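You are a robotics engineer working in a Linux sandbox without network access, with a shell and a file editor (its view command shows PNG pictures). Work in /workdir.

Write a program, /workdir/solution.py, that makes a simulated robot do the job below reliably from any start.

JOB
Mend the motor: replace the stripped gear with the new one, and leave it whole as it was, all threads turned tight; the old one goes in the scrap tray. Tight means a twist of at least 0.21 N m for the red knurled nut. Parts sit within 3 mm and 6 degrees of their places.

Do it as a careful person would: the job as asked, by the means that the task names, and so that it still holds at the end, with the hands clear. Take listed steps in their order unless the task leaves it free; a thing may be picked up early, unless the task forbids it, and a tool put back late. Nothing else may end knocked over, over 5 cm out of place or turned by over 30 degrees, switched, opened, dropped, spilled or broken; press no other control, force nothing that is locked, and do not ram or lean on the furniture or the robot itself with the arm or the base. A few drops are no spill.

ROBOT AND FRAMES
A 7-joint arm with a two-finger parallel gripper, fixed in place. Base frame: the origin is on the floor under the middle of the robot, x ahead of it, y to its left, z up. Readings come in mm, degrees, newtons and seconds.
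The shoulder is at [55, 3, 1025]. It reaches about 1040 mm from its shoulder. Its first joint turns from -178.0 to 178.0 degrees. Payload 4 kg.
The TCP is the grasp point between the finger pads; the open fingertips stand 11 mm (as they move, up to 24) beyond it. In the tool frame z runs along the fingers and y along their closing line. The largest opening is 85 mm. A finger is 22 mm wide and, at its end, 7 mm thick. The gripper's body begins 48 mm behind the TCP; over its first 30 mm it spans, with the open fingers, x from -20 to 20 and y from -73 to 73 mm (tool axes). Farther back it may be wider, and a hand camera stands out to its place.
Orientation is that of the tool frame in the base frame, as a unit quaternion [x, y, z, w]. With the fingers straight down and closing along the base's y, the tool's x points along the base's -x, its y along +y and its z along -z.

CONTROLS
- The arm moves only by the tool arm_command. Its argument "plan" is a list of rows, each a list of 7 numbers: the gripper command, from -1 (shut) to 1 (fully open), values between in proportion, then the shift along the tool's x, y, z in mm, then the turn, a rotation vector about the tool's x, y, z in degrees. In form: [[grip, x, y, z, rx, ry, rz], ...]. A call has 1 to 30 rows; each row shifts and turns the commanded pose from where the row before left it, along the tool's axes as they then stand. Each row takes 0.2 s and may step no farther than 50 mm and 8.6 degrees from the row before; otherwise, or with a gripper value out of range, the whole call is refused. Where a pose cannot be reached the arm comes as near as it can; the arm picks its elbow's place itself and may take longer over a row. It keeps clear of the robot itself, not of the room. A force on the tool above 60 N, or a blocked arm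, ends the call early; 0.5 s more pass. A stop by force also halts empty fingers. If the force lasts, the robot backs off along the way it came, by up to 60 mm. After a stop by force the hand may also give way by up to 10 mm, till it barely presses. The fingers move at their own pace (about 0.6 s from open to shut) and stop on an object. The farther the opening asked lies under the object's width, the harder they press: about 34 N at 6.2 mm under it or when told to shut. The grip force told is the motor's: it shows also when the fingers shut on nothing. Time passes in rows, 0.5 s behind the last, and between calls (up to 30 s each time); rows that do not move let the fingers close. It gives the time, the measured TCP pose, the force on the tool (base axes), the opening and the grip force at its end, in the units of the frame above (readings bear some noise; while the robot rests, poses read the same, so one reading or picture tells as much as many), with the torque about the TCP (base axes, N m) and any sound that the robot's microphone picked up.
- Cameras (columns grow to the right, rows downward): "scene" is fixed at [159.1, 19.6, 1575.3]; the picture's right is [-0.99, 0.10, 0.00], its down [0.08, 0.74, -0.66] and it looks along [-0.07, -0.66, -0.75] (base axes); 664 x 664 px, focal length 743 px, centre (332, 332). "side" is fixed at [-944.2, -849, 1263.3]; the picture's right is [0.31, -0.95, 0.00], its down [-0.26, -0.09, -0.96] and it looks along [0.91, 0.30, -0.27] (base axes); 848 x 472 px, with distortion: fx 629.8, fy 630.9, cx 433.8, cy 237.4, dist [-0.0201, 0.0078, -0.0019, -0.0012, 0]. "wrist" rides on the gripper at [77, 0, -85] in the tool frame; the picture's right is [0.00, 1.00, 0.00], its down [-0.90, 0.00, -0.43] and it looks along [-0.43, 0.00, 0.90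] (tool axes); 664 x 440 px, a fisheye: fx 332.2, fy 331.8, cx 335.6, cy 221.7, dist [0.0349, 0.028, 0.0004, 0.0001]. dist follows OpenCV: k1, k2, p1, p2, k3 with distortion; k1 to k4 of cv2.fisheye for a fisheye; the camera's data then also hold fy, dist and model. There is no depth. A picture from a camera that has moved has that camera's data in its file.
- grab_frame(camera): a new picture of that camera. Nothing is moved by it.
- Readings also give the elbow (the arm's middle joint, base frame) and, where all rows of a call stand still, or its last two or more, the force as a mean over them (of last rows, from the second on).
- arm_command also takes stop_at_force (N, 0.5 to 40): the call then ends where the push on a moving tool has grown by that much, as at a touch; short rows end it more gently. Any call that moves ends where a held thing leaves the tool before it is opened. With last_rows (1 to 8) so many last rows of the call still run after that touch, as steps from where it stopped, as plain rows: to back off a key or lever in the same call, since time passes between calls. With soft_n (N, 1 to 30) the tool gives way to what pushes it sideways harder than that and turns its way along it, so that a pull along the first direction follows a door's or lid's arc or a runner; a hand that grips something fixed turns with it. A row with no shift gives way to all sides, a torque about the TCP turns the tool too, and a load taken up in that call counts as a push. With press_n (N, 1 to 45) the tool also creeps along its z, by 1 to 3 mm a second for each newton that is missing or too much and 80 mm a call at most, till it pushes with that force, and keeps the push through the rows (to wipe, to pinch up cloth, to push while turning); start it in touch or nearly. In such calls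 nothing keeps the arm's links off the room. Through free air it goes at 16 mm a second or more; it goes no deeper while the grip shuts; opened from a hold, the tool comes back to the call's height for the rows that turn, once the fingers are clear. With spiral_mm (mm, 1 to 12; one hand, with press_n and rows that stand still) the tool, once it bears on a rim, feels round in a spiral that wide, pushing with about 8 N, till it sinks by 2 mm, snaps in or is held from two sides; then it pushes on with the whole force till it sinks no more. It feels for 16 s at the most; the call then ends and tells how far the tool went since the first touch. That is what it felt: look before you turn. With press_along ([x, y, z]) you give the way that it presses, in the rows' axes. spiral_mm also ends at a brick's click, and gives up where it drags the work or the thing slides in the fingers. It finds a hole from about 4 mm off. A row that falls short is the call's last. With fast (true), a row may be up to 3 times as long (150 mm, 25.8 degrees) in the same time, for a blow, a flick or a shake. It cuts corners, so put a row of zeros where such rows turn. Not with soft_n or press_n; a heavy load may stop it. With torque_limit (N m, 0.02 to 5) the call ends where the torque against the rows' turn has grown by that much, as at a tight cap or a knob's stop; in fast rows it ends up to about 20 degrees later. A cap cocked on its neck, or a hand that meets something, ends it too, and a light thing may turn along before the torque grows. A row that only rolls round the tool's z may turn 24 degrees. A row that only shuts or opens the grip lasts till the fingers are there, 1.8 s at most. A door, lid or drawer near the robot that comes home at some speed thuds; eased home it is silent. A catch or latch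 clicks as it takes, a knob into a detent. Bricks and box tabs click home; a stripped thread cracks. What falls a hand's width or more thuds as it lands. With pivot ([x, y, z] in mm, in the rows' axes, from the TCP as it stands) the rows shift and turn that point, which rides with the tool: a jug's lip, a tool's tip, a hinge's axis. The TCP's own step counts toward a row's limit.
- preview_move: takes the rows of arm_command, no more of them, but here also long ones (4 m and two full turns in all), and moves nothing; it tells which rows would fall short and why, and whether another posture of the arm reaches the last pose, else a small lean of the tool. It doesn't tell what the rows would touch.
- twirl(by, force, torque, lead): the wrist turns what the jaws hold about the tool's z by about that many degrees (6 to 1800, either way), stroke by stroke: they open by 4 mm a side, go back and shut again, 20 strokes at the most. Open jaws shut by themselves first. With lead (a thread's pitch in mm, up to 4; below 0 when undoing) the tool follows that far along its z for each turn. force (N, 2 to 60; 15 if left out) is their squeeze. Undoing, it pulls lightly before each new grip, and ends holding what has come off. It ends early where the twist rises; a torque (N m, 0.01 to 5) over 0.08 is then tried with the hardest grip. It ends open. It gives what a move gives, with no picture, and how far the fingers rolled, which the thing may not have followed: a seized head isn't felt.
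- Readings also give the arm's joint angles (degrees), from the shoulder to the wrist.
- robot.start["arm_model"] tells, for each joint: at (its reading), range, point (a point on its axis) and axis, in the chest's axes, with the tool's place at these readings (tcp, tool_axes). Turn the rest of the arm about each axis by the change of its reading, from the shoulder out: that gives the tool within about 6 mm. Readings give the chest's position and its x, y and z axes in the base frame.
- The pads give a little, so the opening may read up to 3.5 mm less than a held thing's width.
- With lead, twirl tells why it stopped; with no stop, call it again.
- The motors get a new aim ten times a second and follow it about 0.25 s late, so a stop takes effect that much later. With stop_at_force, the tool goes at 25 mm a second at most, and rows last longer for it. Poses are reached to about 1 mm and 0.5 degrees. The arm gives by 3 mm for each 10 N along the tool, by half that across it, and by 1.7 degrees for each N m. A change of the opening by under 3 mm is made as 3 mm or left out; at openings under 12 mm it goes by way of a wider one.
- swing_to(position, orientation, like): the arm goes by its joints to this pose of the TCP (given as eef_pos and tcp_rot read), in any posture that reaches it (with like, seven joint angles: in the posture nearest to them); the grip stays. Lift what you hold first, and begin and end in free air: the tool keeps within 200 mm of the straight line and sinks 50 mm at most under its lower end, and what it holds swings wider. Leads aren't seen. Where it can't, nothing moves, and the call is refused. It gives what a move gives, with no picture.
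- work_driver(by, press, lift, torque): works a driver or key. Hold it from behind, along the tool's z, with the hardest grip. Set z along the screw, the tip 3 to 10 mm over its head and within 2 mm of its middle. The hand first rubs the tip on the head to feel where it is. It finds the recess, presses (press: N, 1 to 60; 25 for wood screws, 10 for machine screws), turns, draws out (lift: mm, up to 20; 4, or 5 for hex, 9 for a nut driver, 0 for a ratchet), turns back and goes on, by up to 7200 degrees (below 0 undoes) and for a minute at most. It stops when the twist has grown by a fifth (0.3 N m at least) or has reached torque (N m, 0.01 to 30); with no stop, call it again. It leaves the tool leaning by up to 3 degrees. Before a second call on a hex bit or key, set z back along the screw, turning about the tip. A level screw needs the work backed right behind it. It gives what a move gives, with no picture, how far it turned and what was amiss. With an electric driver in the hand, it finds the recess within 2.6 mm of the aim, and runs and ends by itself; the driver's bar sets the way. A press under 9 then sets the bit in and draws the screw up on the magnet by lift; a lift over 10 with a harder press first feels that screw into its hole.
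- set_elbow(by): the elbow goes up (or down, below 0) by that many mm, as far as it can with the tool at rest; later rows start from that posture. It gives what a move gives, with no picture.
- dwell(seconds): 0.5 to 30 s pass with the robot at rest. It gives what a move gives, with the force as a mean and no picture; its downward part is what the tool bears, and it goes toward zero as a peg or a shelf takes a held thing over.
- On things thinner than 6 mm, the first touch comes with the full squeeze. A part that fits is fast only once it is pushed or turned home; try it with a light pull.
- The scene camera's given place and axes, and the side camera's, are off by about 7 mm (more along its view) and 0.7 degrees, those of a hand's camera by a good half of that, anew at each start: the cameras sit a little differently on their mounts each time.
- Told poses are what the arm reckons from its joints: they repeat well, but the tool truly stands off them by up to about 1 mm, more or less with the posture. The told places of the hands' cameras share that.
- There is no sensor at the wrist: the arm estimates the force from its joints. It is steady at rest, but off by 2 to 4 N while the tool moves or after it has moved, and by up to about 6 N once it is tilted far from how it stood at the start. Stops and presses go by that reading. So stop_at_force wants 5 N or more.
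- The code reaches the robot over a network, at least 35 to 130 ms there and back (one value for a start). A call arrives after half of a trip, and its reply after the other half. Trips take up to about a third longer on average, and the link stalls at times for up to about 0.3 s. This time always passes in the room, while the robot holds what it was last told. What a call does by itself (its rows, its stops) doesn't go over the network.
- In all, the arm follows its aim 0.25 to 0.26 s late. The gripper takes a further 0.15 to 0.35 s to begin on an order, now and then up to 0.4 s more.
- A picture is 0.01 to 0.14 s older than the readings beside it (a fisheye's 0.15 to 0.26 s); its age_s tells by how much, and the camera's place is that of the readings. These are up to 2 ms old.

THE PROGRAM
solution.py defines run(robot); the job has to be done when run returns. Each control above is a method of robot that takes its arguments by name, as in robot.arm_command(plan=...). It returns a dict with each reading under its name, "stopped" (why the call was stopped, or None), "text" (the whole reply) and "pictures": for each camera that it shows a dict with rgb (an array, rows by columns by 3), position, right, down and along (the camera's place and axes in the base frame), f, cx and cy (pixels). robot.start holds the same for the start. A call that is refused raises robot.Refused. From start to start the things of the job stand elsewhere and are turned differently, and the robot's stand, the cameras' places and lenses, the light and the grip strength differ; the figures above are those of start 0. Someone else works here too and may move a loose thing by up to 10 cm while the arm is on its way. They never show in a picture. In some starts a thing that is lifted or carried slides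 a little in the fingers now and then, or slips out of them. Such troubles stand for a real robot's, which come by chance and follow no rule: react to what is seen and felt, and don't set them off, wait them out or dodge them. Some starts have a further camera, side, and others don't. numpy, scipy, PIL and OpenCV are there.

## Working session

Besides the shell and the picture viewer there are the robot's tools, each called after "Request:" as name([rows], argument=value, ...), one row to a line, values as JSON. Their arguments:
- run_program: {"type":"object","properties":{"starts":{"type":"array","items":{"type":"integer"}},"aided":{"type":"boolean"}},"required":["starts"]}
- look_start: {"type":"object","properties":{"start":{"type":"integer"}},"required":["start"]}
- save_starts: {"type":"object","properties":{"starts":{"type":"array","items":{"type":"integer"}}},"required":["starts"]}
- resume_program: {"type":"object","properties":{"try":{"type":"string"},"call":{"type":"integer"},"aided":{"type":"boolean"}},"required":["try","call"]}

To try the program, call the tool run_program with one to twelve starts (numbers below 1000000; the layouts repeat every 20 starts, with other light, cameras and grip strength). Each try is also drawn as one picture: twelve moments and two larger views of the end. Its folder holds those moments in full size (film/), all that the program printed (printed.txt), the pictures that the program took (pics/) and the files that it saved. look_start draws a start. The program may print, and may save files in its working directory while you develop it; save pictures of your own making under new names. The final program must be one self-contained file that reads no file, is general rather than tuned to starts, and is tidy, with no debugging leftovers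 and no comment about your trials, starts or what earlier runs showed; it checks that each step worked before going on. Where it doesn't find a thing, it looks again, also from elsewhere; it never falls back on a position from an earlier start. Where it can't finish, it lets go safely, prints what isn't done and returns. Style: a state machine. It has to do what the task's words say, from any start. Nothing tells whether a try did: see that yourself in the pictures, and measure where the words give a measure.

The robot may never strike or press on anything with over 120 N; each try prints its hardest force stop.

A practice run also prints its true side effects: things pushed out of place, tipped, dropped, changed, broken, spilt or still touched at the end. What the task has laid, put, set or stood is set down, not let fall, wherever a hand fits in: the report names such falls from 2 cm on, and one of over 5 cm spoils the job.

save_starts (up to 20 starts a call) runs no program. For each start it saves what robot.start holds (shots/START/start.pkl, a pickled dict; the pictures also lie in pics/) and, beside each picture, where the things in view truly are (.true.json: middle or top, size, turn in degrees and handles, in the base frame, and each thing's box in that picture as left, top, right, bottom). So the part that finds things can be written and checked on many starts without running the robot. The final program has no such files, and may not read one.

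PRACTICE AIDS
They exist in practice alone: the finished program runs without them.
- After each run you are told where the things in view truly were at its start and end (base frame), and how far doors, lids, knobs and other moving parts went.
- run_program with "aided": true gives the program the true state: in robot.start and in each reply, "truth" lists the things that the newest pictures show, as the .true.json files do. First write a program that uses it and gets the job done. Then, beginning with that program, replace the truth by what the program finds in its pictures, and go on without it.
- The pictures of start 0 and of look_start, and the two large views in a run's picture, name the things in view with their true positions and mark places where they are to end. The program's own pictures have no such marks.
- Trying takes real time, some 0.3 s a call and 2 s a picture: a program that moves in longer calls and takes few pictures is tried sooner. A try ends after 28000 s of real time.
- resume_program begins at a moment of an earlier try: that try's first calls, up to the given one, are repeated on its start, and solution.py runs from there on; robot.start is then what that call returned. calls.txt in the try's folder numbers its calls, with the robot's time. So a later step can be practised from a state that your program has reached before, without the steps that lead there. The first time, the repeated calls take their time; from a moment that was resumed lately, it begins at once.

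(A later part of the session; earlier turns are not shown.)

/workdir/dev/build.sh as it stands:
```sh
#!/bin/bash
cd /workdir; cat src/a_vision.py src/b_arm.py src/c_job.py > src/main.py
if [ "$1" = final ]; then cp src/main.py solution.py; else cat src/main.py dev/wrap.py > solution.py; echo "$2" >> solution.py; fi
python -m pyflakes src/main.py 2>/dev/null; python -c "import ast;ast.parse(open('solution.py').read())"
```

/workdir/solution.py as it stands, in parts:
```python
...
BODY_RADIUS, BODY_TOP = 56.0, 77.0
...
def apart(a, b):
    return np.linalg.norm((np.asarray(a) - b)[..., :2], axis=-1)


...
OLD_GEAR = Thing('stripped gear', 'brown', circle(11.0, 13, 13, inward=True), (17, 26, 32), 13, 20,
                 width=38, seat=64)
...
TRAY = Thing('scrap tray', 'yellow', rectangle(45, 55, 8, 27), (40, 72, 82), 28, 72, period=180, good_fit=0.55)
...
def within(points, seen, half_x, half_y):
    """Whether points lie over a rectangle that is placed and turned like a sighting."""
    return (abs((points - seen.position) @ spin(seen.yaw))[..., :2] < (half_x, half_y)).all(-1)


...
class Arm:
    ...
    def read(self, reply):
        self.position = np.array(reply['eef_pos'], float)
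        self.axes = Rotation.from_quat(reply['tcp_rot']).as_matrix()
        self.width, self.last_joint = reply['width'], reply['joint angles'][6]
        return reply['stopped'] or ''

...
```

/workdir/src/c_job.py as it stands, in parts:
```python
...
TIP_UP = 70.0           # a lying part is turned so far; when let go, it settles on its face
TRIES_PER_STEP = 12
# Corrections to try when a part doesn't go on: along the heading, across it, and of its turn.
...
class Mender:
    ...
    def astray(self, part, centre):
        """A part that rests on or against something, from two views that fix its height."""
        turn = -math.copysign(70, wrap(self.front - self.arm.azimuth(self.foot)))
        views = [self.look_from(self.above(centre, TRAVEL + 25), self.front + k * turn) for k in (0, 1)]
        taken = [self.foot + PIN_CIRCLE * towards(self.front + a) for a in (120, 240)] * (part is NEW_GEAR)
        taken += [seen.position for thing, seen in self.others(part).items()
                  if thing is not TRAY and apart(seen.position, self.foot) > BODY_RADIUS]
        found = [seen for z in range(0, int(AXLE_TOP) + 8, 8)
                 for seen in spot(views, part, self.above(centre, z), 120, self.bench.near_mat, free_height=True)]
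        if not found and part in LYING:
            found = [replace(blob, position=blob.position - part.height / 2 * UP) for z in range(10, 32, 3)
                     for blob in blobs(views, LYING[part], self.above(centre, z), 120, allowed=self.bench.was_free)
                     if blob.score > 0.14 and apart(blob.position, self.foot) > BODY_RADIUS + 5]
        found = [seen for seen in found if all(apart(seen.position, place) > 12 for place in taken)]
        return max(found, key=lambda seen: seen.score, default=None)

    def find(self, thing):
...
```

```bash
cd /workdir; sed -n '421,$p' src/c_job.py
```

```text
        if pegged and part is NUT:
            return State.SCREW if self.goal is Place.MOTOR else State.UNSCREW
        arm.hold(part)
        if pegged:
            self.lift(peg_top(part), step=6)
            if part in GEARS:
                arm.move(self.porch())
        if self.goal is Place.TRAY and square:
            return State.SCRAP
        if self.goal is Place.MOTOR and square and on_mat and not lean:
            self.grip = self.see_in_hand(self.grip)
            if self.grip.clear or self.tries > 2:
                return State.INSTALL
        return State.PARK

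    def unscrew(self):
        arm, self.nut_tight = self.arm, False
        for _ in range(18):
            arm.grip(0)
            arm.roll(STROKE, rise=THREAD_PITCH * STROKE / 360)
            self.turn_to_go += STROKE
            if arm.tug():
                arm.hold(NUT)
                self.lift(AXLE_TOP, step=10)
                return State.PARK
            arm.grip(NUT.width + 11)
            arm.roll(-STROKE)
        raise Trouble('the nut does not come off')

    def set_down(self, place, heading, lean):
        """Carry the held part to a place and lower it until it stands; let go and draw back."""
        arm, part = self.arm, self.arm.holding
        tcp = place - attitude(heading, lean) @ self.grip.offset
        self.carry(tcp, heading, lean)
        arm.move(tcp + 28 * UP)
        if not arm.lower(tcp[2] - 15, force=6):
            raise Trouble(f'nothing was felt under the {part.name}')
        if arm.position[2] > tcp[2] + 15:
            raise Trouble(f'something is in the way of the {part.name}')
        self.last[part] = Sighting(place, arm.heading + self.grip.yaw)
        arm.release(max(arm.width, part.width) + 10)
        arm.rise(arm.aim[2] + 25, step=13)

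    def park(self):
        arm, part = self.arm, self.arm.holding
        heading, lean = self.front - self.grip.yaw, self.grip.lean
        if lean > 0:
            heading = arm.heading if arm.lean > 0 else arm.azimuth(self.foot)
        elif part is NUT and not lean:
            heading = arm.heading
        self.set_down(self.parking_spot(part, heading, lean), heading, lean)
        return State.LOCATE

    def scrap(self):
        tray = self.last[TRAY]
        _, heading, lean, _ = self.plan(TRAY, tray)
        self.set_down(tray.position + TRAY_FLOOR * UP, heading, lean)
        self.gear_set_down = True
        return State.LOCATE

    def install(self):
        """Put the held part on its axle or pin; one that has slid in the fingers is set down and taken anew."""
        arm, part, seat = self.arm, self.part, self.seat(self.part).position
        heading = arm.heading if part is NUT else self.front - self.grip.yaw
        self.carry(self.porch() if part in GEARS else seat, heading)
        before, now = self.grip, self.see_in_hand(self.grip)
        slid = before.clear and (not now.clear or np.linalg.norm(now.offset - before.offset) > 1.2
                                 or abs(now.depth - before.depth) > 3)
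        if slid and self.tries < 6:
            print(f'the {part.name} has slid in the fingers')
            return State.PARK
        heading = heading if part is NUT else self.front - now.yaw
        tcp, peg = seat - attitude(heading) @ now.offset, peg_top(part) - part.seat
        arm.move(at_height(tcp, arm.aim[2]), heading)
        if arm.lower(tcp[2] + peg + 4, step=5):
            return State.PARK
        arm.settle(tcp + (peg + 4) * UP)
        if part is NUT:
            return self.start_thread(tcp[2] + peg)
        for along, across, turn in NUDGES:
            threaded = arm.position[2] < tcp[2] + peg - 5
            if threaded:
                arm.move(arm.aim, heading + turn)
            else:
                arm.move(at_height(tcp + spin(heading) @ [along, across, 0], arm.aim[2]), heading)
            arm.lower(tcp[2] - 3, force=12 if threaded else 8)
            short = arm.position[2] - tcp[2]
            if short < 1.8:
                break
            arm.rise(arm.aim[2] + 3)
        if short > (4 if part is PLATE else 10):
            self.lift(peg_top(part), step=6)
            return State.PARK
        self.last[part] = self.seat(part)
        arm.release(part.width + 10)
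        arm.rise(arm.aim[2] + 20, step=10)
        return State.LOCATE

    def start_thread(self, z):
        """Press the nut lightly on the axle's end, where the TCP is at height z, and turn it until it holds."""
        arm = self.arm
        if not arm.lower(z - 12, force=6, step=2):
            raise Trouble('the axle was not felt under the nut')
        arm.roll(self.stroke_start(-1) - arm.heading)
        arm.move(arm.aim - 2.5 * UP)
        cocked = arm.roll(-STROKE, rise=-THREAD_PITCH * STROKE / 360, torque_limit=TIGHT)
        if cocked:
            arm.roll(self.stroke_start(-1) - arm.heading)
        if arm.tug():
            return State.PARK
        self.last[NUT] = self.seat(NUT)
        self.turn_to_go -= STROKE
        arm.release(NUT.width + 11)
        arm.roll(self.stroke_start(-1) - arm.heading)
        return State.SCREW

    def screw(self):
        """Run the nut down in long strokes until it is near its seat."""
        arm = self.arm
        while self.turn_to_go > 2 * STROKE:
            arm.grip(0)
            resisted = arm.roll(-STROKE, rise=-THREAD_PITCH * STROKE / 360, torque_limit=TIGHT)
            self.turn_to_go = 0 if resisted else self.turn_to_go - STROKE
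            arm.grip(NUT.width + 11)
            arm.roll(self.stroke_start(-1) - arm.heading)
        return State.TIGHTEN

    def tighten(self):
        """Tighten the nut, feel that it resists, and that it stands as low as it did at first."""
        arm = self.arm
        for _ in range(5):
            if arm.tighten(TIGHT):
                arm.grip(0)
                self.nut_tight = arm.roll(-14, step=1.0, torque_limit=0.3)
                arm.grip(NUT.width + 11)
            if self.nut_tight:
                break
        self.turn_to_go = 0.0
        if not self.nut_tight:
            raise Trouble('the nut does not get tight')
        if self.touch_nut() > self.nut_touch + 1.5:
            print('the nut stands too high')
            self.nut_tight = False
            if self.redone:
                return State.END
            self.steps, self.tries, self.redone = list(STEPS), 0, True
        return State.LOCATE

    def recover(self):
        """Get the hand free; set down what it still holds."""
        arm = self.arm
        if self.bench is None:
            arm.rise(arm.aim[2] + 30)
            self.motor = None
            return State.FIND_MOTOR
        if arm.holding:
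            arm.rise(self.foot[2] + TRAVEL, step=20)
            self.look()
            return State.PARK
        if arm.opening == 0:
            self.last[self.part] = Sighting(self.above(arm.position, 0), self.last[self.part].yaw)
            arm.grip(self.part.width + 10)
        arm.rise(self.foot[2] + TRAVEL, step=20)
        return State.LOCATE

    def finish(self):
        """Set down what is still held, take the hand clear, and say how things stand."""
        arm = self.arm
        for action in (lambda: arm.holding and self.park(),
                       lambda: arm.opening == 0 and not arm.holding and arm.grip(50),
                       lambda: self.bench and arm.rise(self.foot[2] + TRAVEL + 25)):
            try:
                action()
            except (Trouble, self.robot.Refused) as trouble:
                print(trouble)
        for part, goal in dict(self.steps).items():
            print(f'NOT DONE: the {part.name} is not known to be {goal.value}' + (' and tight' if part is NUT else ''))
        if not self.steps:
            print('The motor is mended: new gear in, nut tight, stripped gear in the scrap tray.')


def run(robot):
    Mender(robot).run()
```

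```bash
cd /workdir; cat dev/ed.py; python - <<'E'
import re
s=open('src/c_job.py').read()
old="""                     if blob.score > 0.14 and apart(blob.position, self.foot) > BODY_RADIUS + 5]
"""
new="""                     if blob.score > 0.14 and apart(blob.position, self.foot) > BODY_RADIUS + 5]
            if TRAY in self.last and part is not OLD_GEAR:
                found = [seen for seen in found if not within(seen.position, self.last[TRAY], 50, 60)]
"""
assert old in s
open('src/c_job.py','w').write(s.replace(old,new))
E
dev/build.sh dev "DROP = 0"; tail -2 solution.py
```

```text
s=path=None
def edit(p):
    global s, path
    path=p; s=open(p).read()
def rep(a,b):
    global s
    assert s.count(a)==1,(s.count(a),a)
    s=s.replace(a,b)
def between(a,b,new):
    global s
    i=s.index(a); j=s.index(b,i); s=s[:i]+new+s[j:]
def save(): open(path,'w').write(s)
    except Exception: _log(_tb.format_exc()); _bi.print('EXC', _tb.format_exc()[-600:])
DROP = 0
```

Request:
run_program(starts=[0,8,3], aided=true)

```text
start 0: the program ran to its end; ended at 661 s after 416 calls; force stops 0; side effects: none; picture: runs/012_start0/film.png
truly, at the start (base frame, mm): new gear middle [132.0, -686.0, 748.0], turned 176.0 degrees; gear middle [171.0, -603.0, 812.0], turned -135.0 degrees; gear middle [209.0, -565.0, 812.0], turned -135.0 degrees; black retaining plate middle [173.0, -568.0, 828.0], turned -135.0 degrees; brass axle sleeve middle [179.0, -574.0, 844.0], turned -135.0 degrees; red knurled nut middle [179.0, -574.0, 859.0], turned -135.0 degrees; stripped gear middle [157.0, -552.0, 812.0], turned -135.0 degrees; scrap tray top [54.0, -506.0, 746.0], turned -180.0 degrees; scrap tray middle [54.0, -506.0, 756.0], turned -180.0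 degrees
truly, at the end (base frame, mm): new gear middle [157.0, -552.0, 812.0], turned 157.0 degrees; gear middle [171.0, -603.0, 812.0], turned -135.0 degrees; gear middle [209.0, -565.0, 812.0], turned -135.0 degrees; black retaining plate middle [174.0, -568.0, 828.0], turned -135.0 degrees; brass axle sleeve middle [179.0, -574.0, 844.0], turned -120.0 degrees; red knurled nut middle [179.0, -574.0, 859.0], turned 76.0 degrees; stripped gear middle [55.0, -506.0, 752.0], turned 0.0 degrees; scrap tray top [54.0, -506.0, 746.0], turned -180.0 degrees; scrap tray middle [54.0, -506.0, 756.0], turned -180.0 degrees; green driver board middle [-45.0, -773.0, 761.0], turned -45.0 degrees; leaflet middle [363.0, -741.0, 875.0], turned -136.0 degrees; black interface board middle [-107.0, -835.0, 761.0], turned -45.0 degrees; board rest middle [-105.0, -837.0, 749.0], turned -135.0 degrees; red rig lead middle [358.0, -275.0, 745.0]; red lead plug middle [423.0, -391.0, 748.0], turned -135.0 degrees
196 INSTALL: stopped in row 5: the held thing left the tool; the commanded pose is now the measured one
197 RECOVER: the new gear slipped out of the fingers
305 the brass sleeve has slid in the fingers
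416 The motor is mended: new gear in, nut tight, stripped gear in the scrap tray.

start 8: the program ran to its end; ended at 590 s after 357 calls; force stops 0; side effects: none; picture: runs/012_start8/film.png
truly, at the start (base frame, mm): new gear middle [675.0, -378.0, 748.0], turned -86.0 degrees; gear middle [648.0, -256.0, 812.0], turned -90.0 degrees; gear middle [648.0, -202.0, 812.0], turned -90.0 degrees; black retaining plate middle [624.0, -229.0, 828.0], turned -90.0 degrees; brass axle sleeve middle [632.0, -229.0, 844.0], turned -90.0 degrees; red knurled nut middle [632.0, -229.0, 859.0], turned -90.0 degrees; stripped gear middle [601.0, -229.0, 812.0], turned -90.0 degrees; scrap tray top [652.0, -69.0, 746.0], turned -90.0 degrees; yellow rig lead middle [547.0, 244.0, 745.0]; red rig lead middle [547.0, 109.0, 745.0]; yellow lead plug middle [676.0, 208.0, 748.0], turned -90.0 degrees; red lead plug middle [676.0, 145.0, 748.0], turned -90.0 degrees; yellow lead plug middle [676.0, 280.0, 748.0], turned -90.0 degrees; red lead plug middle [676.0, 73.0, 748.0], turned -90.0 degrees
truly, at the end (base frame, mm): new gear middle [601.0, -229.0, 812.0], turned -86.0 degrees; gear middle [648.0, -256.0, 812.0], turned -90.0 degrees; gear middle [648.0, -202.0, 812.0], turned -90.0 degrees; black retaining plate middle [625.0, -228.0, 828.0], turned -90.0 degrees; brass axle sleeve middle [632.0, -228.0, 844.0], turned -90.0 degrees; red knurled nut middle [632.0, -229.0, 859.0], turned 122.0 degrees; stripped gear middle [653.0, -69.0, 752.0], turned -90.0 degrees; scrap tray top [652.0, -69.0, 746.0], turned -90.0 degrees; scrap tray middle [652.0, -69.0, 756.0], turned -90.0 degrees; red lead plug middle [676.0, 73.0, 748.0], turned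 -90.0 degrees; leaflet middle [861.0, -229.0, 875.0], turned -94.0 degrees; red rig lead middle [547.0, 109.0, 745.0]; red lead plug middle [676.0, 145.0, 748.0], turned -90.0 degrees; yellow lead plug middle [676.0, 208.0, 748.0], turned -90.0 degrees; yellow rig lead middle [547.0, 244.0, 745.0]; yellow lead plug middle [676.0, 280.0, 748.0], turned -90.0 degrees
357 The motor is mended: new gear in, nut tight, stripped gear in the scrap tray.

start 3: the program ran to its end; ended at 546 s after 351 calls; force stops 0; side effects: none; picture: runs/012_start3/film.png
truly, at the start (base frame, mm): new gear middle [156.0, -637.0, 748.0], turned 69.0 degrees; gear middle [277.0, -568.0, 812.0], turned -135.0 degrees; gear middle [315.0, -530.0, 812.0], turned -135.0 degrees; black retaining plate middle [279.0, -533.0, 828.0], turned -135.0 degrees; brass axle sleeve middle [285.0, -538.0, 844.0], turned -135.0 degrees; red knurled nut middle [285.0, -538.0, 859.0], turned -135.0 degrees; stripped gear middle [263.0, -516.0, 812.0], turned -135.0 degrees; scrap tray top [124.0, -489.0, 746.0], turned 84.0 degrees
truly, at the end (base frame, mm): new gear middle [263.0, -516.0, 812.0], turned 128.0 degrees; gear middle [277.0, -568.0, 812.0], turned -135.0 degrees; gear middle [315.0, -530.0, 812.0], turned -135.0 degrees; black retaining plate middle [280.0, -533.0, 828.0], turned -135.0 degrees; brass axle sleeve middle [286.0, -538.0, 844.0], turned -155.0 degrees; red knurled nut middle [285.0, -538.0, 859.0], turned 75.0 degrees; stripped gear middle [124.0, -490.0, 752.0], turned -96.0 degrees; scrap tray top [124.0, -489.0, 746.0], turned 84.0 degrees; scrap tray middle [124.0, -489.0, 756.0], turned 84.0 degrees; green driver board middle [62.0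, -738.0, 761.0], turned -45.0 degrees; black interface board middle [-1.0, -800.0, 761.0], turned -45.0 degrees; board rest middle [1.0, -802.0, 749.0], turned -135.0 degrees; leaflet middle [490.0, -727.0, 875.0], turned -130.0 degrees
240 INSTALL: the brass sleeve slipped out of the fingers
351 The motor is mended: new gear in, nut tight, stripped gear in the scrap tray.
```

```bash
cd /workdir; sed -n '/STATE grasp (.new gear/,/the new gear is on/p' runs/012_start0/log.txt | cut -c1-230 | head -120
```

```text
STATE grasp ('new gear', 'MOTOR') tries 1 cpu 12
 > plan (new gear, S([131.2, -687.5, 741.4] y0.0 s1.00)) -> ([135.2, -685.1, 767.3], 210.2, 12, 15.0) TRUE ([132.0, -686.0, 741.5], 176.0, 0)
   164 arm 6  283.3 [135.6, -684.8, 914.4] F [-2.0, 0.0, -0.4] Tz 0.02 w 53.7 j -6 -75  
   165 arm 3  285.2 [135.5, -685.0, 822.2] F [-1.1, -0.9, -0.5] Tz -0.05 w 53.7 j -7 -78  
   167 PIC wrist
   168 arm 1  287.6 [134.1, -685.0, 793.2] F [-0.4, 0.8, -0.3] Tz -0.03 w 53.7 j -6 -79  
   169 arm 6 G 289.4 [134.2, -684.8, 767.7] F [-1.2, 0.4, -0.3] Tz 0.05 w 53.7 j -5 -79  
   170 arm 1  291.0 [135.4, -684.0, 767.0] F [-1.3, -0.1, 0.7] Tz 0.07 w 53.7 j -5 -80  
   171 arm 1  291.8 [134.0, -685.1, 767.1] F [-0.1, 1.0, 0.1] Tz 0.05 w 53.7 j -5 -79  
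   172 arm 1  292.6 [134.1, -685.0, 767.0] F [-0.2, 1.0, 0.2] Tz 0.04 w 53.7 j -5 -79  
   173 arm 1  294.4 [134.4, -684.1, 767.0] F [-1.1, 0.3, 0.4] Tz -0.1 w 39.6 j -5 -80  
STATE park ('new gear', 'MOTOR') tries 1 cpu 12
 > parking_spot (new gear, -149.8, 12) -> [178.5, -364.2, 741.4] TRUE ([132.0, -686.0, 742.5], 176.0, 0)
   174 arm 7  296.5 [135.0, -684.0, 899.5] F [-0.6, -0.2, -1.9] Tz -0.07 w 39.6 j -7 -76  HELD [-1.7, -0.3, 25.2] y176 t0
   175 arm 8  298.9 [183.4, -360.9, 899.8] F [-0.4, 0.3, -0.6] Tz -0.07 w 39.6 j -8 -103  HELD [-1.1, -0.2, 24.6] y176 t0
   176 arm 3  300.1 [183.5, -360.7, 795.3] F [-2.3, 0.7, -0.6] Tz 0.07 w 39.6 j -3 -113  HELD [-1.9, -0.7, 24.9] y176 t0
   177 arm 15 G 303.1 [183.6, -361.4, 766.6] F [-0.9, 0.5, 0.2] Tz -0.06 w 39.6 j 0 -115 stopped in row 12: the force on the tool changed by as much  HELD [-2.0, -0.1, 24.2] y176 t0
   178 arm 1  304.3 [183.6, -361.3, 766.5] F [-0.8, 0.4, -0.3] Tz -0.07 w 49.2 j 0 -115  
   179 arm 2  305.3 [182.8, -361.2, 791.8] F [-0.4, 0.8, -1.3] Tz -0.1 w 49.2 j -2 -113  
STATE locate ('new gear', 'MOTOR') tries 1 cpu 12
 > plan (new gear, S([178.5, -364.2, 741.4] y-149.8 s0.00)) -> ([178.5, -364.2, 765.5], 480.2, 0, 15.0) TRUE ([181.0, -363.0, 741.5], 176.0, 0)
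   180 arm 3  307.1 [183.7, -361.7, 914.3] F [-1.4, 1.5, -0.9] Tz -0.09 w 70.5 j -8 -102  
   181 arm 12  310.2 [179.5, -364.9, 914.9] F [-0.3, 0.8, -1.2] Tz -0.12 w 70.5 j 8 -164  
   183 PIC wrist
 > confirm (new gear, S([178.5, -364.2, 741.4] y-149.8 s0.00)) -> S([180.5, -363.6, 741.4] y-0.0 s1.00) TRUE ([181.0, -363.0, 741.5], 176.0, 0)
 > place_of (new gear, S([180.5, -363.6, 741.4] y-0.0 s1.00)) -> Place.MAT TRUE ([181.0, -363.0, 741.5], 176.0, 0)
STATE grasp ('new gear', 'MOTOR') tries 2 cpu 12
 > plan (new gear, S([180.5, -363.6, 741.4] y-0.0 s1.00)) -> ([180.5, -363.6, 765.5], 150.2, 0, 12.0) TRUE ([181.0, -363.0, 741.5], 176.0, 0)
   184 arm 4  313.1 [181.5, -363.8, 914.9] F [-1.2, -0.4, 0.2] Tz -0.07 w 53.1 j 3 -137  
   185 arm 3  314.3 [181.6, -363.6, 819.8] F [0.2, 0.7, 0.2] Tz -0.13 w 53.1 j 2 -137  
   187 PIC wrist
   188 arm 1  316.4 [180.1, -363.6, 790.2] F [-1.2, 0.8, -0.5] Tz 0.01 w 53.1 j 2 -136  
   189 arm 6 G 318.2 [180.4, -363.3, 764.9] F [-1.3, 0.7, 0.1] Tz 0.09 w 53.1 j 2 -135  
   190 arm 1  319.0 [180.4, -363.4, 765.3] F [-1.3, 0.6, 0.0] Tz 0.09 w 53.1 j 2 -135  
   191 arm 1  319.8 [179.3, -363.2, 766.4] F [-1.6, 0.5, -0.2] Tz 0.05 w 53.1 j 2 -135  
   192 arm 1  320.6 [180.4, -363.3, 765.3] F [-1.3, 1.1, 0.2] Tz 0.17 w 53.1 j 2 -135  
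   193 arm 1  322.3 [179.9, -363.3, 765.3] F [-0.8, 1.3, 0.2] Tz 0.09 w 39.6 j 2 -135  
   195 PIC wrist
 > see_in_hand (Grip([0.1, -0.2, 23.9] y-0.0 d0.0 False)) -> Grip([1.0, -0.0, 23.9] y0.0 d0.1 True) 
STATE install ('new gear', 'MOTOR') tries 2 cpu 13
   196 arm 5  325.1 [179.8, -362.9, 859.0] F [-0.7, -0.7, -1.5] Tz -0.13 w 28.5 j 3 -136 stopped in row 5: the held thing left the tool; the commande HELD [1.0, 0.9, 117.5] y157 t0
PRINT INSTALL: stopped in row 5: the held thing left the tool; the commanded pose is now the measured one
STATE recover ('new gear', 'MOTOR') tries 3 cpu 13
   197 arm 3  326.3 [180.2, -363.2, 914.7] F [-2.1, 0.2, -0.4] Tz -0.15 w 0.0 j 4 -136  HELD [1.4, 0.8, 173.2] y157 t0
PRINT RECOVER: the new gear slipped out of the fingers
STATE recover ('new gear', 'MOTOR') tries 4 cpu 13
   198 arm 1  327.5 [180.2, -363.1, 915.2] F [-1.7, 0.0, -0.5] Tz -0.08 w 49.5 j 4 -136  
STATE locate ('new gear', 'MOTOR') tries 4 cpu 13
 > plan (new gear, S([180.2, -363.2, 741.4] y0.0 s0.00)) -> ([180.2, -363.2, 765.5], 135.2, 0, 12.0) TRUE ([180.0, -362.0, 741.5], 157.0, 0)
   199 arm 2  329.0 [180.7, -363.5, 915.0] F [-0.5, 0.0, -0.5] Tz -0.13 w 70.5 j 8 -149  
   201 PIC wrist
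 > confirm (new gear, S([180.2, -363.2, 741.4] y0.0 s0.00)) -> S([180.1, -362.6, 741.4] y0.0 s1.00) TRUE ([180.0, -362.0, 741.5], 157.0, 0)
 > place_of (new gear, S([180.1, -362.6, 741.4] y0.0 s1.00)) -> Place.MAT TRUE ([180.0, -362.0, 741.5], 157.0, 0)
STATE grasp ('new gear', 'MOTOR') tries 5 cpu 13
 > plan (new gear, S([180.1, -362.6, 741.4] y0.0 s1.00)) -> ([180.1, -362.6, 765.5], 135.2, 0, 12.0) TRUE ([180.0, -362.0, 741.5], 157.0, 0)
   202 arm 1  331.8 [180.2, -362.7, 915.1] F [-0.7, -0.4, 0.0] Tz -0.13 w 53.7 j 8 -149  
   203 arm 3  332.9 [180.1, -362.3, 820.8] F [-1.5, 0.3, 0.7] Tz -0.02 w 53.7 j 5 -148  
   205 PIC wrist
   206 arm 1  335.1 [179.3, -362.2, 790.4] F [-0.3, 0.3, 0.0] Tz -0.01 w 53.7 j 5 -147  
   207 arm 5 G 336.6 [179.3, -362.1, 766.1] F [-1.2, 0.9, 0.0] Tz 0.08 w 53.7 j 5 -146  
   208 arm 1  337.4 [179.3, -361.9, 765.2] F [-1.2, 0.7, 0.7] Tz 0.09 w 53.7 j 5 -146  
   209 arm 1  338.2 [179.1, -363.0, 765.0] F [-0.7, 0.9, -0.4] Tz 0.01 w 53.7 j 5 -146  
   210 arm 1  339.2 [180.4, -363.1, 766.2] F [-0.6, 1.1, -0.3] Tz -0.03 w 53.7 j 5 -146  
   211 arm 1  340.4 [180.4, -362.5, 766.1] F [-0.4, 1.2, -0.1] Tz -0.05 w 39.3 j 5 -146  
   213 PIC wrist
 > see_in_hand (Grip([0.7, -0.5, 24.7] y-0.0 d0.0 False)) -> Grip([1.0, -0.2, 24.7] y0.0 d0.1 True) 
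STATE install ('new gear', 'MOTOR') tries 5 cpu 13
   214 arm 5  343.2 [180.2, -362.8, 859.8] F [-1.9, 0.2, -1.5] Tz -0.14 w 39.3 j 6 -149  HELD [0.7, 0.4, 24.3] y157 t0
   215 arm 4  344.8 [122.2, -517.8, 859.8] F [-1.5, 0.5, -0.9] Tz 0.03 w 39.3 j 6 -138  HELD [-0.7, 0.4, 24.3] y157 t0
   217 PIC wrist
 > see_in_hand (Grip([1.0, -0.2, 24.7] y0.0 d0.1 True)) -> Grip([1.0, -0.0, 24.7] y0.0 d0.3 True) 
   218 arm 2  347.8 [158.1, -553.0, 860.9] F [-0.9, 0.2, -1.5] Tz -0.09 w 39.3 j 7 -140  HELD [0.8, 0.6, 24.4] y157 t0
   219 arm 2 G 348.8 [158.1, -553.4, 855.7] F [-1.1, -0.2, 0.1] Tz 0.0 w 39.3 j 7 -140  HELD [0.3, 0.2, 24.2] y157 t0
   220 arm 1  349.5 [157.0, -553.2, 854.1] F [-1.3, 0.0, -0.4] Tz 0.05 w 39.3 j 7 -140  HELD [0.8, 0.8, 23.6] y157 t0
   221 arm 1  350.3 [158.2, -553.0, 855.3] F [-1.6, 0.2, -0.2] Tz 0.03 w 39.3 j 7 -140  HELD [0.8, 0.5, 23.8] y157 t0
   222 arm 1  351.1 [157.1, -553.2, 854.2] F [-1.1, 0.1, -0.6] Tz 0.0 w 39.3 j 7 -140  HELD [0.9, 0.7, 23.7] y157 t0
   223 arm 1  351.9 [157.2, -553.1, 854.1] F [-1.0, 0.1, -0.6] Tz 0.0 w 39.3 j 7 -140  HELD [0.9, 0.6, 23.6] y157 t0
   224 arm 10 G 354.5 [156.7, -552.6, 830.1] F [-1.7, 2.7, 5.3] Tz 0.1 w 39.3 j 8 -140  HELD [0.2, 0.6, 23.6] y157 t0
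   225 arm 1  356.1 [156.7, -552.5, 830.1] F [-1.3, 0.4, -0.2] Tz 0.12 w 49.2 j 8 -140  
   226 arm 2  357.2 [156.7, -553.0, 846.7] F [-0.6, 0.0, -0.4] Tz 0.02 w 49.2 j 8 -140  
STATE locate ('new gear', 'MOTOR') tries 5 cpu 14
   227 arm 2  359.5 [156.6, -552.8, 913.5] F [-0.8, 0.7, 0.1] Tz 0.18 w 69.9 j 9 -140  
   228 arm 1  360.3 [156.6, -552.8, 913.6] F [-0.8, 0.7, 0.1] Tz 0.18 w 69.9 j 9 -140  
   230 PIC wrist
 > on_peg (new gear) -> S([156.5, -552.3, 805.4] y135.2 s0.98) TRUE ([157.0, -552.0, 805.5], 157.0, 0)
 > place_of (new gear, S([156.5, -552.3, 805.4] y135.2 s0.98)) -> Place.MOTOR TRUE ([157.0, -552.0, 805.5], 157.0, 0)
PRINT the new gear is on the motor
```

```bash
cd /workdir; awk '$1>=228 && $1<=275 || /^STATE|^ >|^PRINT/' runs/012_start3/log.txt | sed -n '/STATE grasp (.brass sleeve., .MOTOR/,/sleeve is on the motor/p' | cut -c1-230 | head -90
```

```text
STATE grasp ('brass sleeve', 'MOTOR') tries 1 cpu 14
 > plan (brass sleeve, S([295.6, -398.4, 741.3] y0.0 s0.92)) -> ([295.6, -398.4, 767.6], 134.9, 0, 15.6) TRUE ([295.0, -398.0, 742.0], -142.0, 0)
   228 arm 1  345.4 [295.2, -398.7, 914.5] F [-0.1, 0.4, -0.6] Tz -0.12 w 33.9 j 21 -154  
   229 arm 3  346.6 [294.9, -399.1, 822.2] F [1.1, 0.7, -0.8] Tz -0.03 w 33.9 j 18 -151  
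   231 PIC wrist
   232 arm 1  348.6 [294.7, -397.9, 792.4] F [-0.7, -0.3, 0.1] Tz -0.08 w 33.9 j 17 -150  
   233 arm 6 G 350.4 [294.3, -397.2, 767.2] F [-0.8, 0.6, 0.4] Tz -0.03 w 33.9 j 16 -149  
   234 arm 1  351.2 [294.5, -398.6, 767.7] F [0.1, 1.5, 0.6] Tz -0.1 w 33.9 j 16 -149  
   235 arm 1  351.9 [294.1, -397.4, 767.4] F [-0.1, 1.6, -0.5] Tz -0.11 w 33.9 j 16 -149  
   236 arm 1  352.7 [295.6, -397.2, 767.8] F [-0.8, 1.5, -0.5] Tz -0.07 w 33.9 j 16 -149  
   237 arm 1  354.1 [295.2, -397.5, 767.8] F [-0.5, 2.0, -1.7] Tz -0.03 w 20.8 j 16 -149  
   239 PIC wrist
 > see_in_hand (Grip([0.3, -0.5, 26.5] y-0.0 d0.0 False)) -> Grip([-0.3, 0.1, 26.5] y0.0 d0.7 True) 
STATE install ('brass sleeve', 'MOTOR') tries 1 cpu 14
   240 arm 7  356.6 [295.3, -397.3, 843.5] F [-1.1, 0.6, -1.6] Tz -0.08 w 0.0 j 19 -152 stopped in row 5: the held thing left the tool; the commande HELD [1.8, -4.4, 101.5] y-156 t0
PRINT INSTALL: the brass sleeve slipped out of the fingers
STATE recover ('brass sleeve', 'MOTOR') tries 2 cpu 14
   241 arm 1  357.8 [295.2, -397.7, 843.7] F [-1.0, 0.1, -1.7] Tz -0.03 w 30.1 j 19 -152  
   242 arm 4  359.3 [295.0, -397.6, 914.8] F [-1.2, -0.4, -1.0] Tz 0.01 w 30.1 j 22 -154  
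STATE locate ('brass sleeve', 'MOTOR') tries 2 cpu 14
 > plan (brass sleeve, S([295.3, -397.3, 741.3] y0.0 s0.00)) -> ([295.3, -397.3, 767.6], 134.9, 0, 18.6) TRUE ([291.0, -399.0, 742.0], -156.0, 0)
   243 arm 1  360.6 [295.2, -397.4, 914.3] F [-1.3, -0.9, -0.8] Tz -0.08 w 70.1 j 22 -154  
   245 PIC wrist
 > confirm (brass sleeve, S([295.3, -397.3, 741.3] y0.0 s0.00)) -> S([291.0, -400.1, 741.3] y-0.0 s0.92) TRUE ([291.0, -399.0, 742.0], -156.0, 0)
 > place_of (brass sleeve, S([291.0, -400.1, 741.3] y-0.0 s0.92)) -> Place.MAT TRUE ([291.0, -399.0, 742.0], -156.0, 0)
STATE grasp ('brass sleeve', 'MOTOR') tries 3 cpu 14
 > plan (brass sleeve, S([291.0, -400.1, 741.3] y-0.0 s0.92)) -> ([291.0, -400.1, 767.6], 134.9, 0, 12.0) TRUE ([291.0, -399.0, 742.0], -156.0, 0)
   246 arm 1  363.3 [290.8, -400.2, 914.7] F [-0.3, 0.0, -0.3] Tz -0.06 w 33.9 j 22 -154  
   247 arm 3  364.5 [291.0, -400.6, 822.4] F [-0.3, -1.1, -2.3] Tz -0.01 w 33.9 j 18 -151  
   249 PIC wrist
   250 arm 1  366.6 [290.3, -399.9, 792.8] F [-1.7, 0.8, -1.3] Tz 0.02 w 33.9 j 18 -149  
   251 arm 5 G 368.1 [290.4, -399.0, 767.4] F [1.0, 0.9, 1.2] Tz -0.13 w 33.9 j 17 -148  
   252 arm 1  368.9 [290.4, -399.2, 767.9] F [1.0, 0.9, 1.3] Tz -0.12 w 33.9 j 17 -148  
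   253 arm 1  369.7 [289.5, -399.2, 768.1] F [0.5, 1.1, 1.1] Tz -0.09 w 33.9 j 17 -148  
   254 arm 1  370.4 [289.6, -399.0, 766.7] F [0.3, 1.2, 1.5] Tz -0.04 w 33.9 j 17 -148  
   255 arm 1  371.6 [289.9, -398.9, 766.9] F [0.2, 0.5, 0.7] Tz 0.05 w 19.8 j 17 -148  
   257 PIC wrist
 > see_in_hand (Grip([-0.3, -0.1, 25.6] y-0.0 d0.0 False)) -> Grip([0.4, 0.0, 25.6] y0.0 d0.4 True) 
STATE install ('brass sleeve', 'MOTOR') tries 3 cpu 15
   258 arm 7  374.8 [289.8, -399.5, 898.9] F [0.4, 0.9, -2.2] Tz 0.04 w 19.8 j 22 -153  HELD [-0.5, -0.3, 24.9] y-155 t0
   259 arm 4  376.3 [284.7, -539.3, 898.7] F [0.6, 0.5, -1.1] Tz -0.11 w 19.8 j 21 -147  HELD [0.0, 0.4, 24.7] y-155 t0
   261 PIC wrist
 > see_in_hand (Grip([0.4, 0.0, 25.6] y0.0 d0.4 True)) -> Grip([0.3, 0.1, 25.6] y0.0 d0.6 True) 
   262 arm 1  378.3 [284.7, -538.9, 898.9] F [0.6, 0.5, -1.2] Tz -0.1 w 19.8 j 21 -147  HELD [-0.3, 0.1, 24.9] y-155 t0
   263 arm 2 G 379.3 [284.8, -539.1, 893.6] F [1.8, 0.1, -0.9] Tz -0.03 w 19.8 j 21 -147  HELD [-0.1, 0.2, 24.6] y-155 t0
   264 arm 1  380.0 [284.8, -539.1, 893.8] F [1.8, 0.1, -0.8] Tz -0.04 w 19.8 j 21 -147  HELD [-0.1, 0.2, 24.8] y-155 t0
   265 arm 1  380.8 [286.0, -538.9, 893.7] F [2.3, 0.1, -1.0] Tz -0.08 w 19.8 j 21 -147  HELD [-0.8, 0.6, 24.7] y-155 t0
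   266 arm 1  381.6 [284.7, -539.0, 894.8] F [2.3, -0.3, -1.9] Tz -0.07 w 19.8 j 21 -147  HELD [-0.2, 0.2, 24.8] y-155 t0
   267 arm 1  382.4 [284.9, -539.0, 894.7] F [2.3, -0.3, -1.9] Tz -0.07 w 19.8 j 21 -147  HELD [-0.1, 0.0, 24.7] y-155 t0
   268 arm 12 G 385.3 [285.0, -538.6, 860.3] F [-1.8, 1.4, 3.2] Tz 0.06 w 19.8 j 20 -146  HELD [-0.3, 1.1, 24.3] y-155 t0
   269 arm 1  386.5 [285.1, -538.3, 858.5] F [-0.9, 0.1, -0.6] Tz 0.1 w 30.1 j 20 -146  
   270 arm 2  387.5 [285.0, -539.1, 878.6] F [-0.9, 1.0, -2.1] Tz -0.03 w 30.1 j 21 -147  
STATE locate ('brass sleeve', 'MOTOR') tries 3 cpu 15
   271 arm 1  388.7 [285.1, -538.3, 915.4] F [-1.8, 0.0, -0.6] Tz 0.02 w 70.1 j 22 -147  
   272 arm 1  389.5 [264.2, -516.8, 914.2] F [-1.9, 0.1, -1.3] Tz -0.12 w 70.1 j 21 -146  
   274 PIC wrist
 > on_peg (brass sleeve) -> S([285.0, -538.5, 835.3] y134.9 s0.81) TRUE ([286.0, -538.0, 836.0], -155.0, 0)
 > place_of (brass sleeve, S([285.0, -538.5, 835.3] y134.9 s0.81)) -> Place.MOTOR TRUE ([286.0, -538.0, 836.0], -155.0, 0)
PRINT the brass sleeve is on the motor
```

```bash
cd /workdir; sed -i 's/^TRIES_PER_STEP = 12/TRIES_PER_STEP = 20/' src/c_job.py; dev/build.sh dev "DROP = 1 / 350"
```

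```text
(no output)
```

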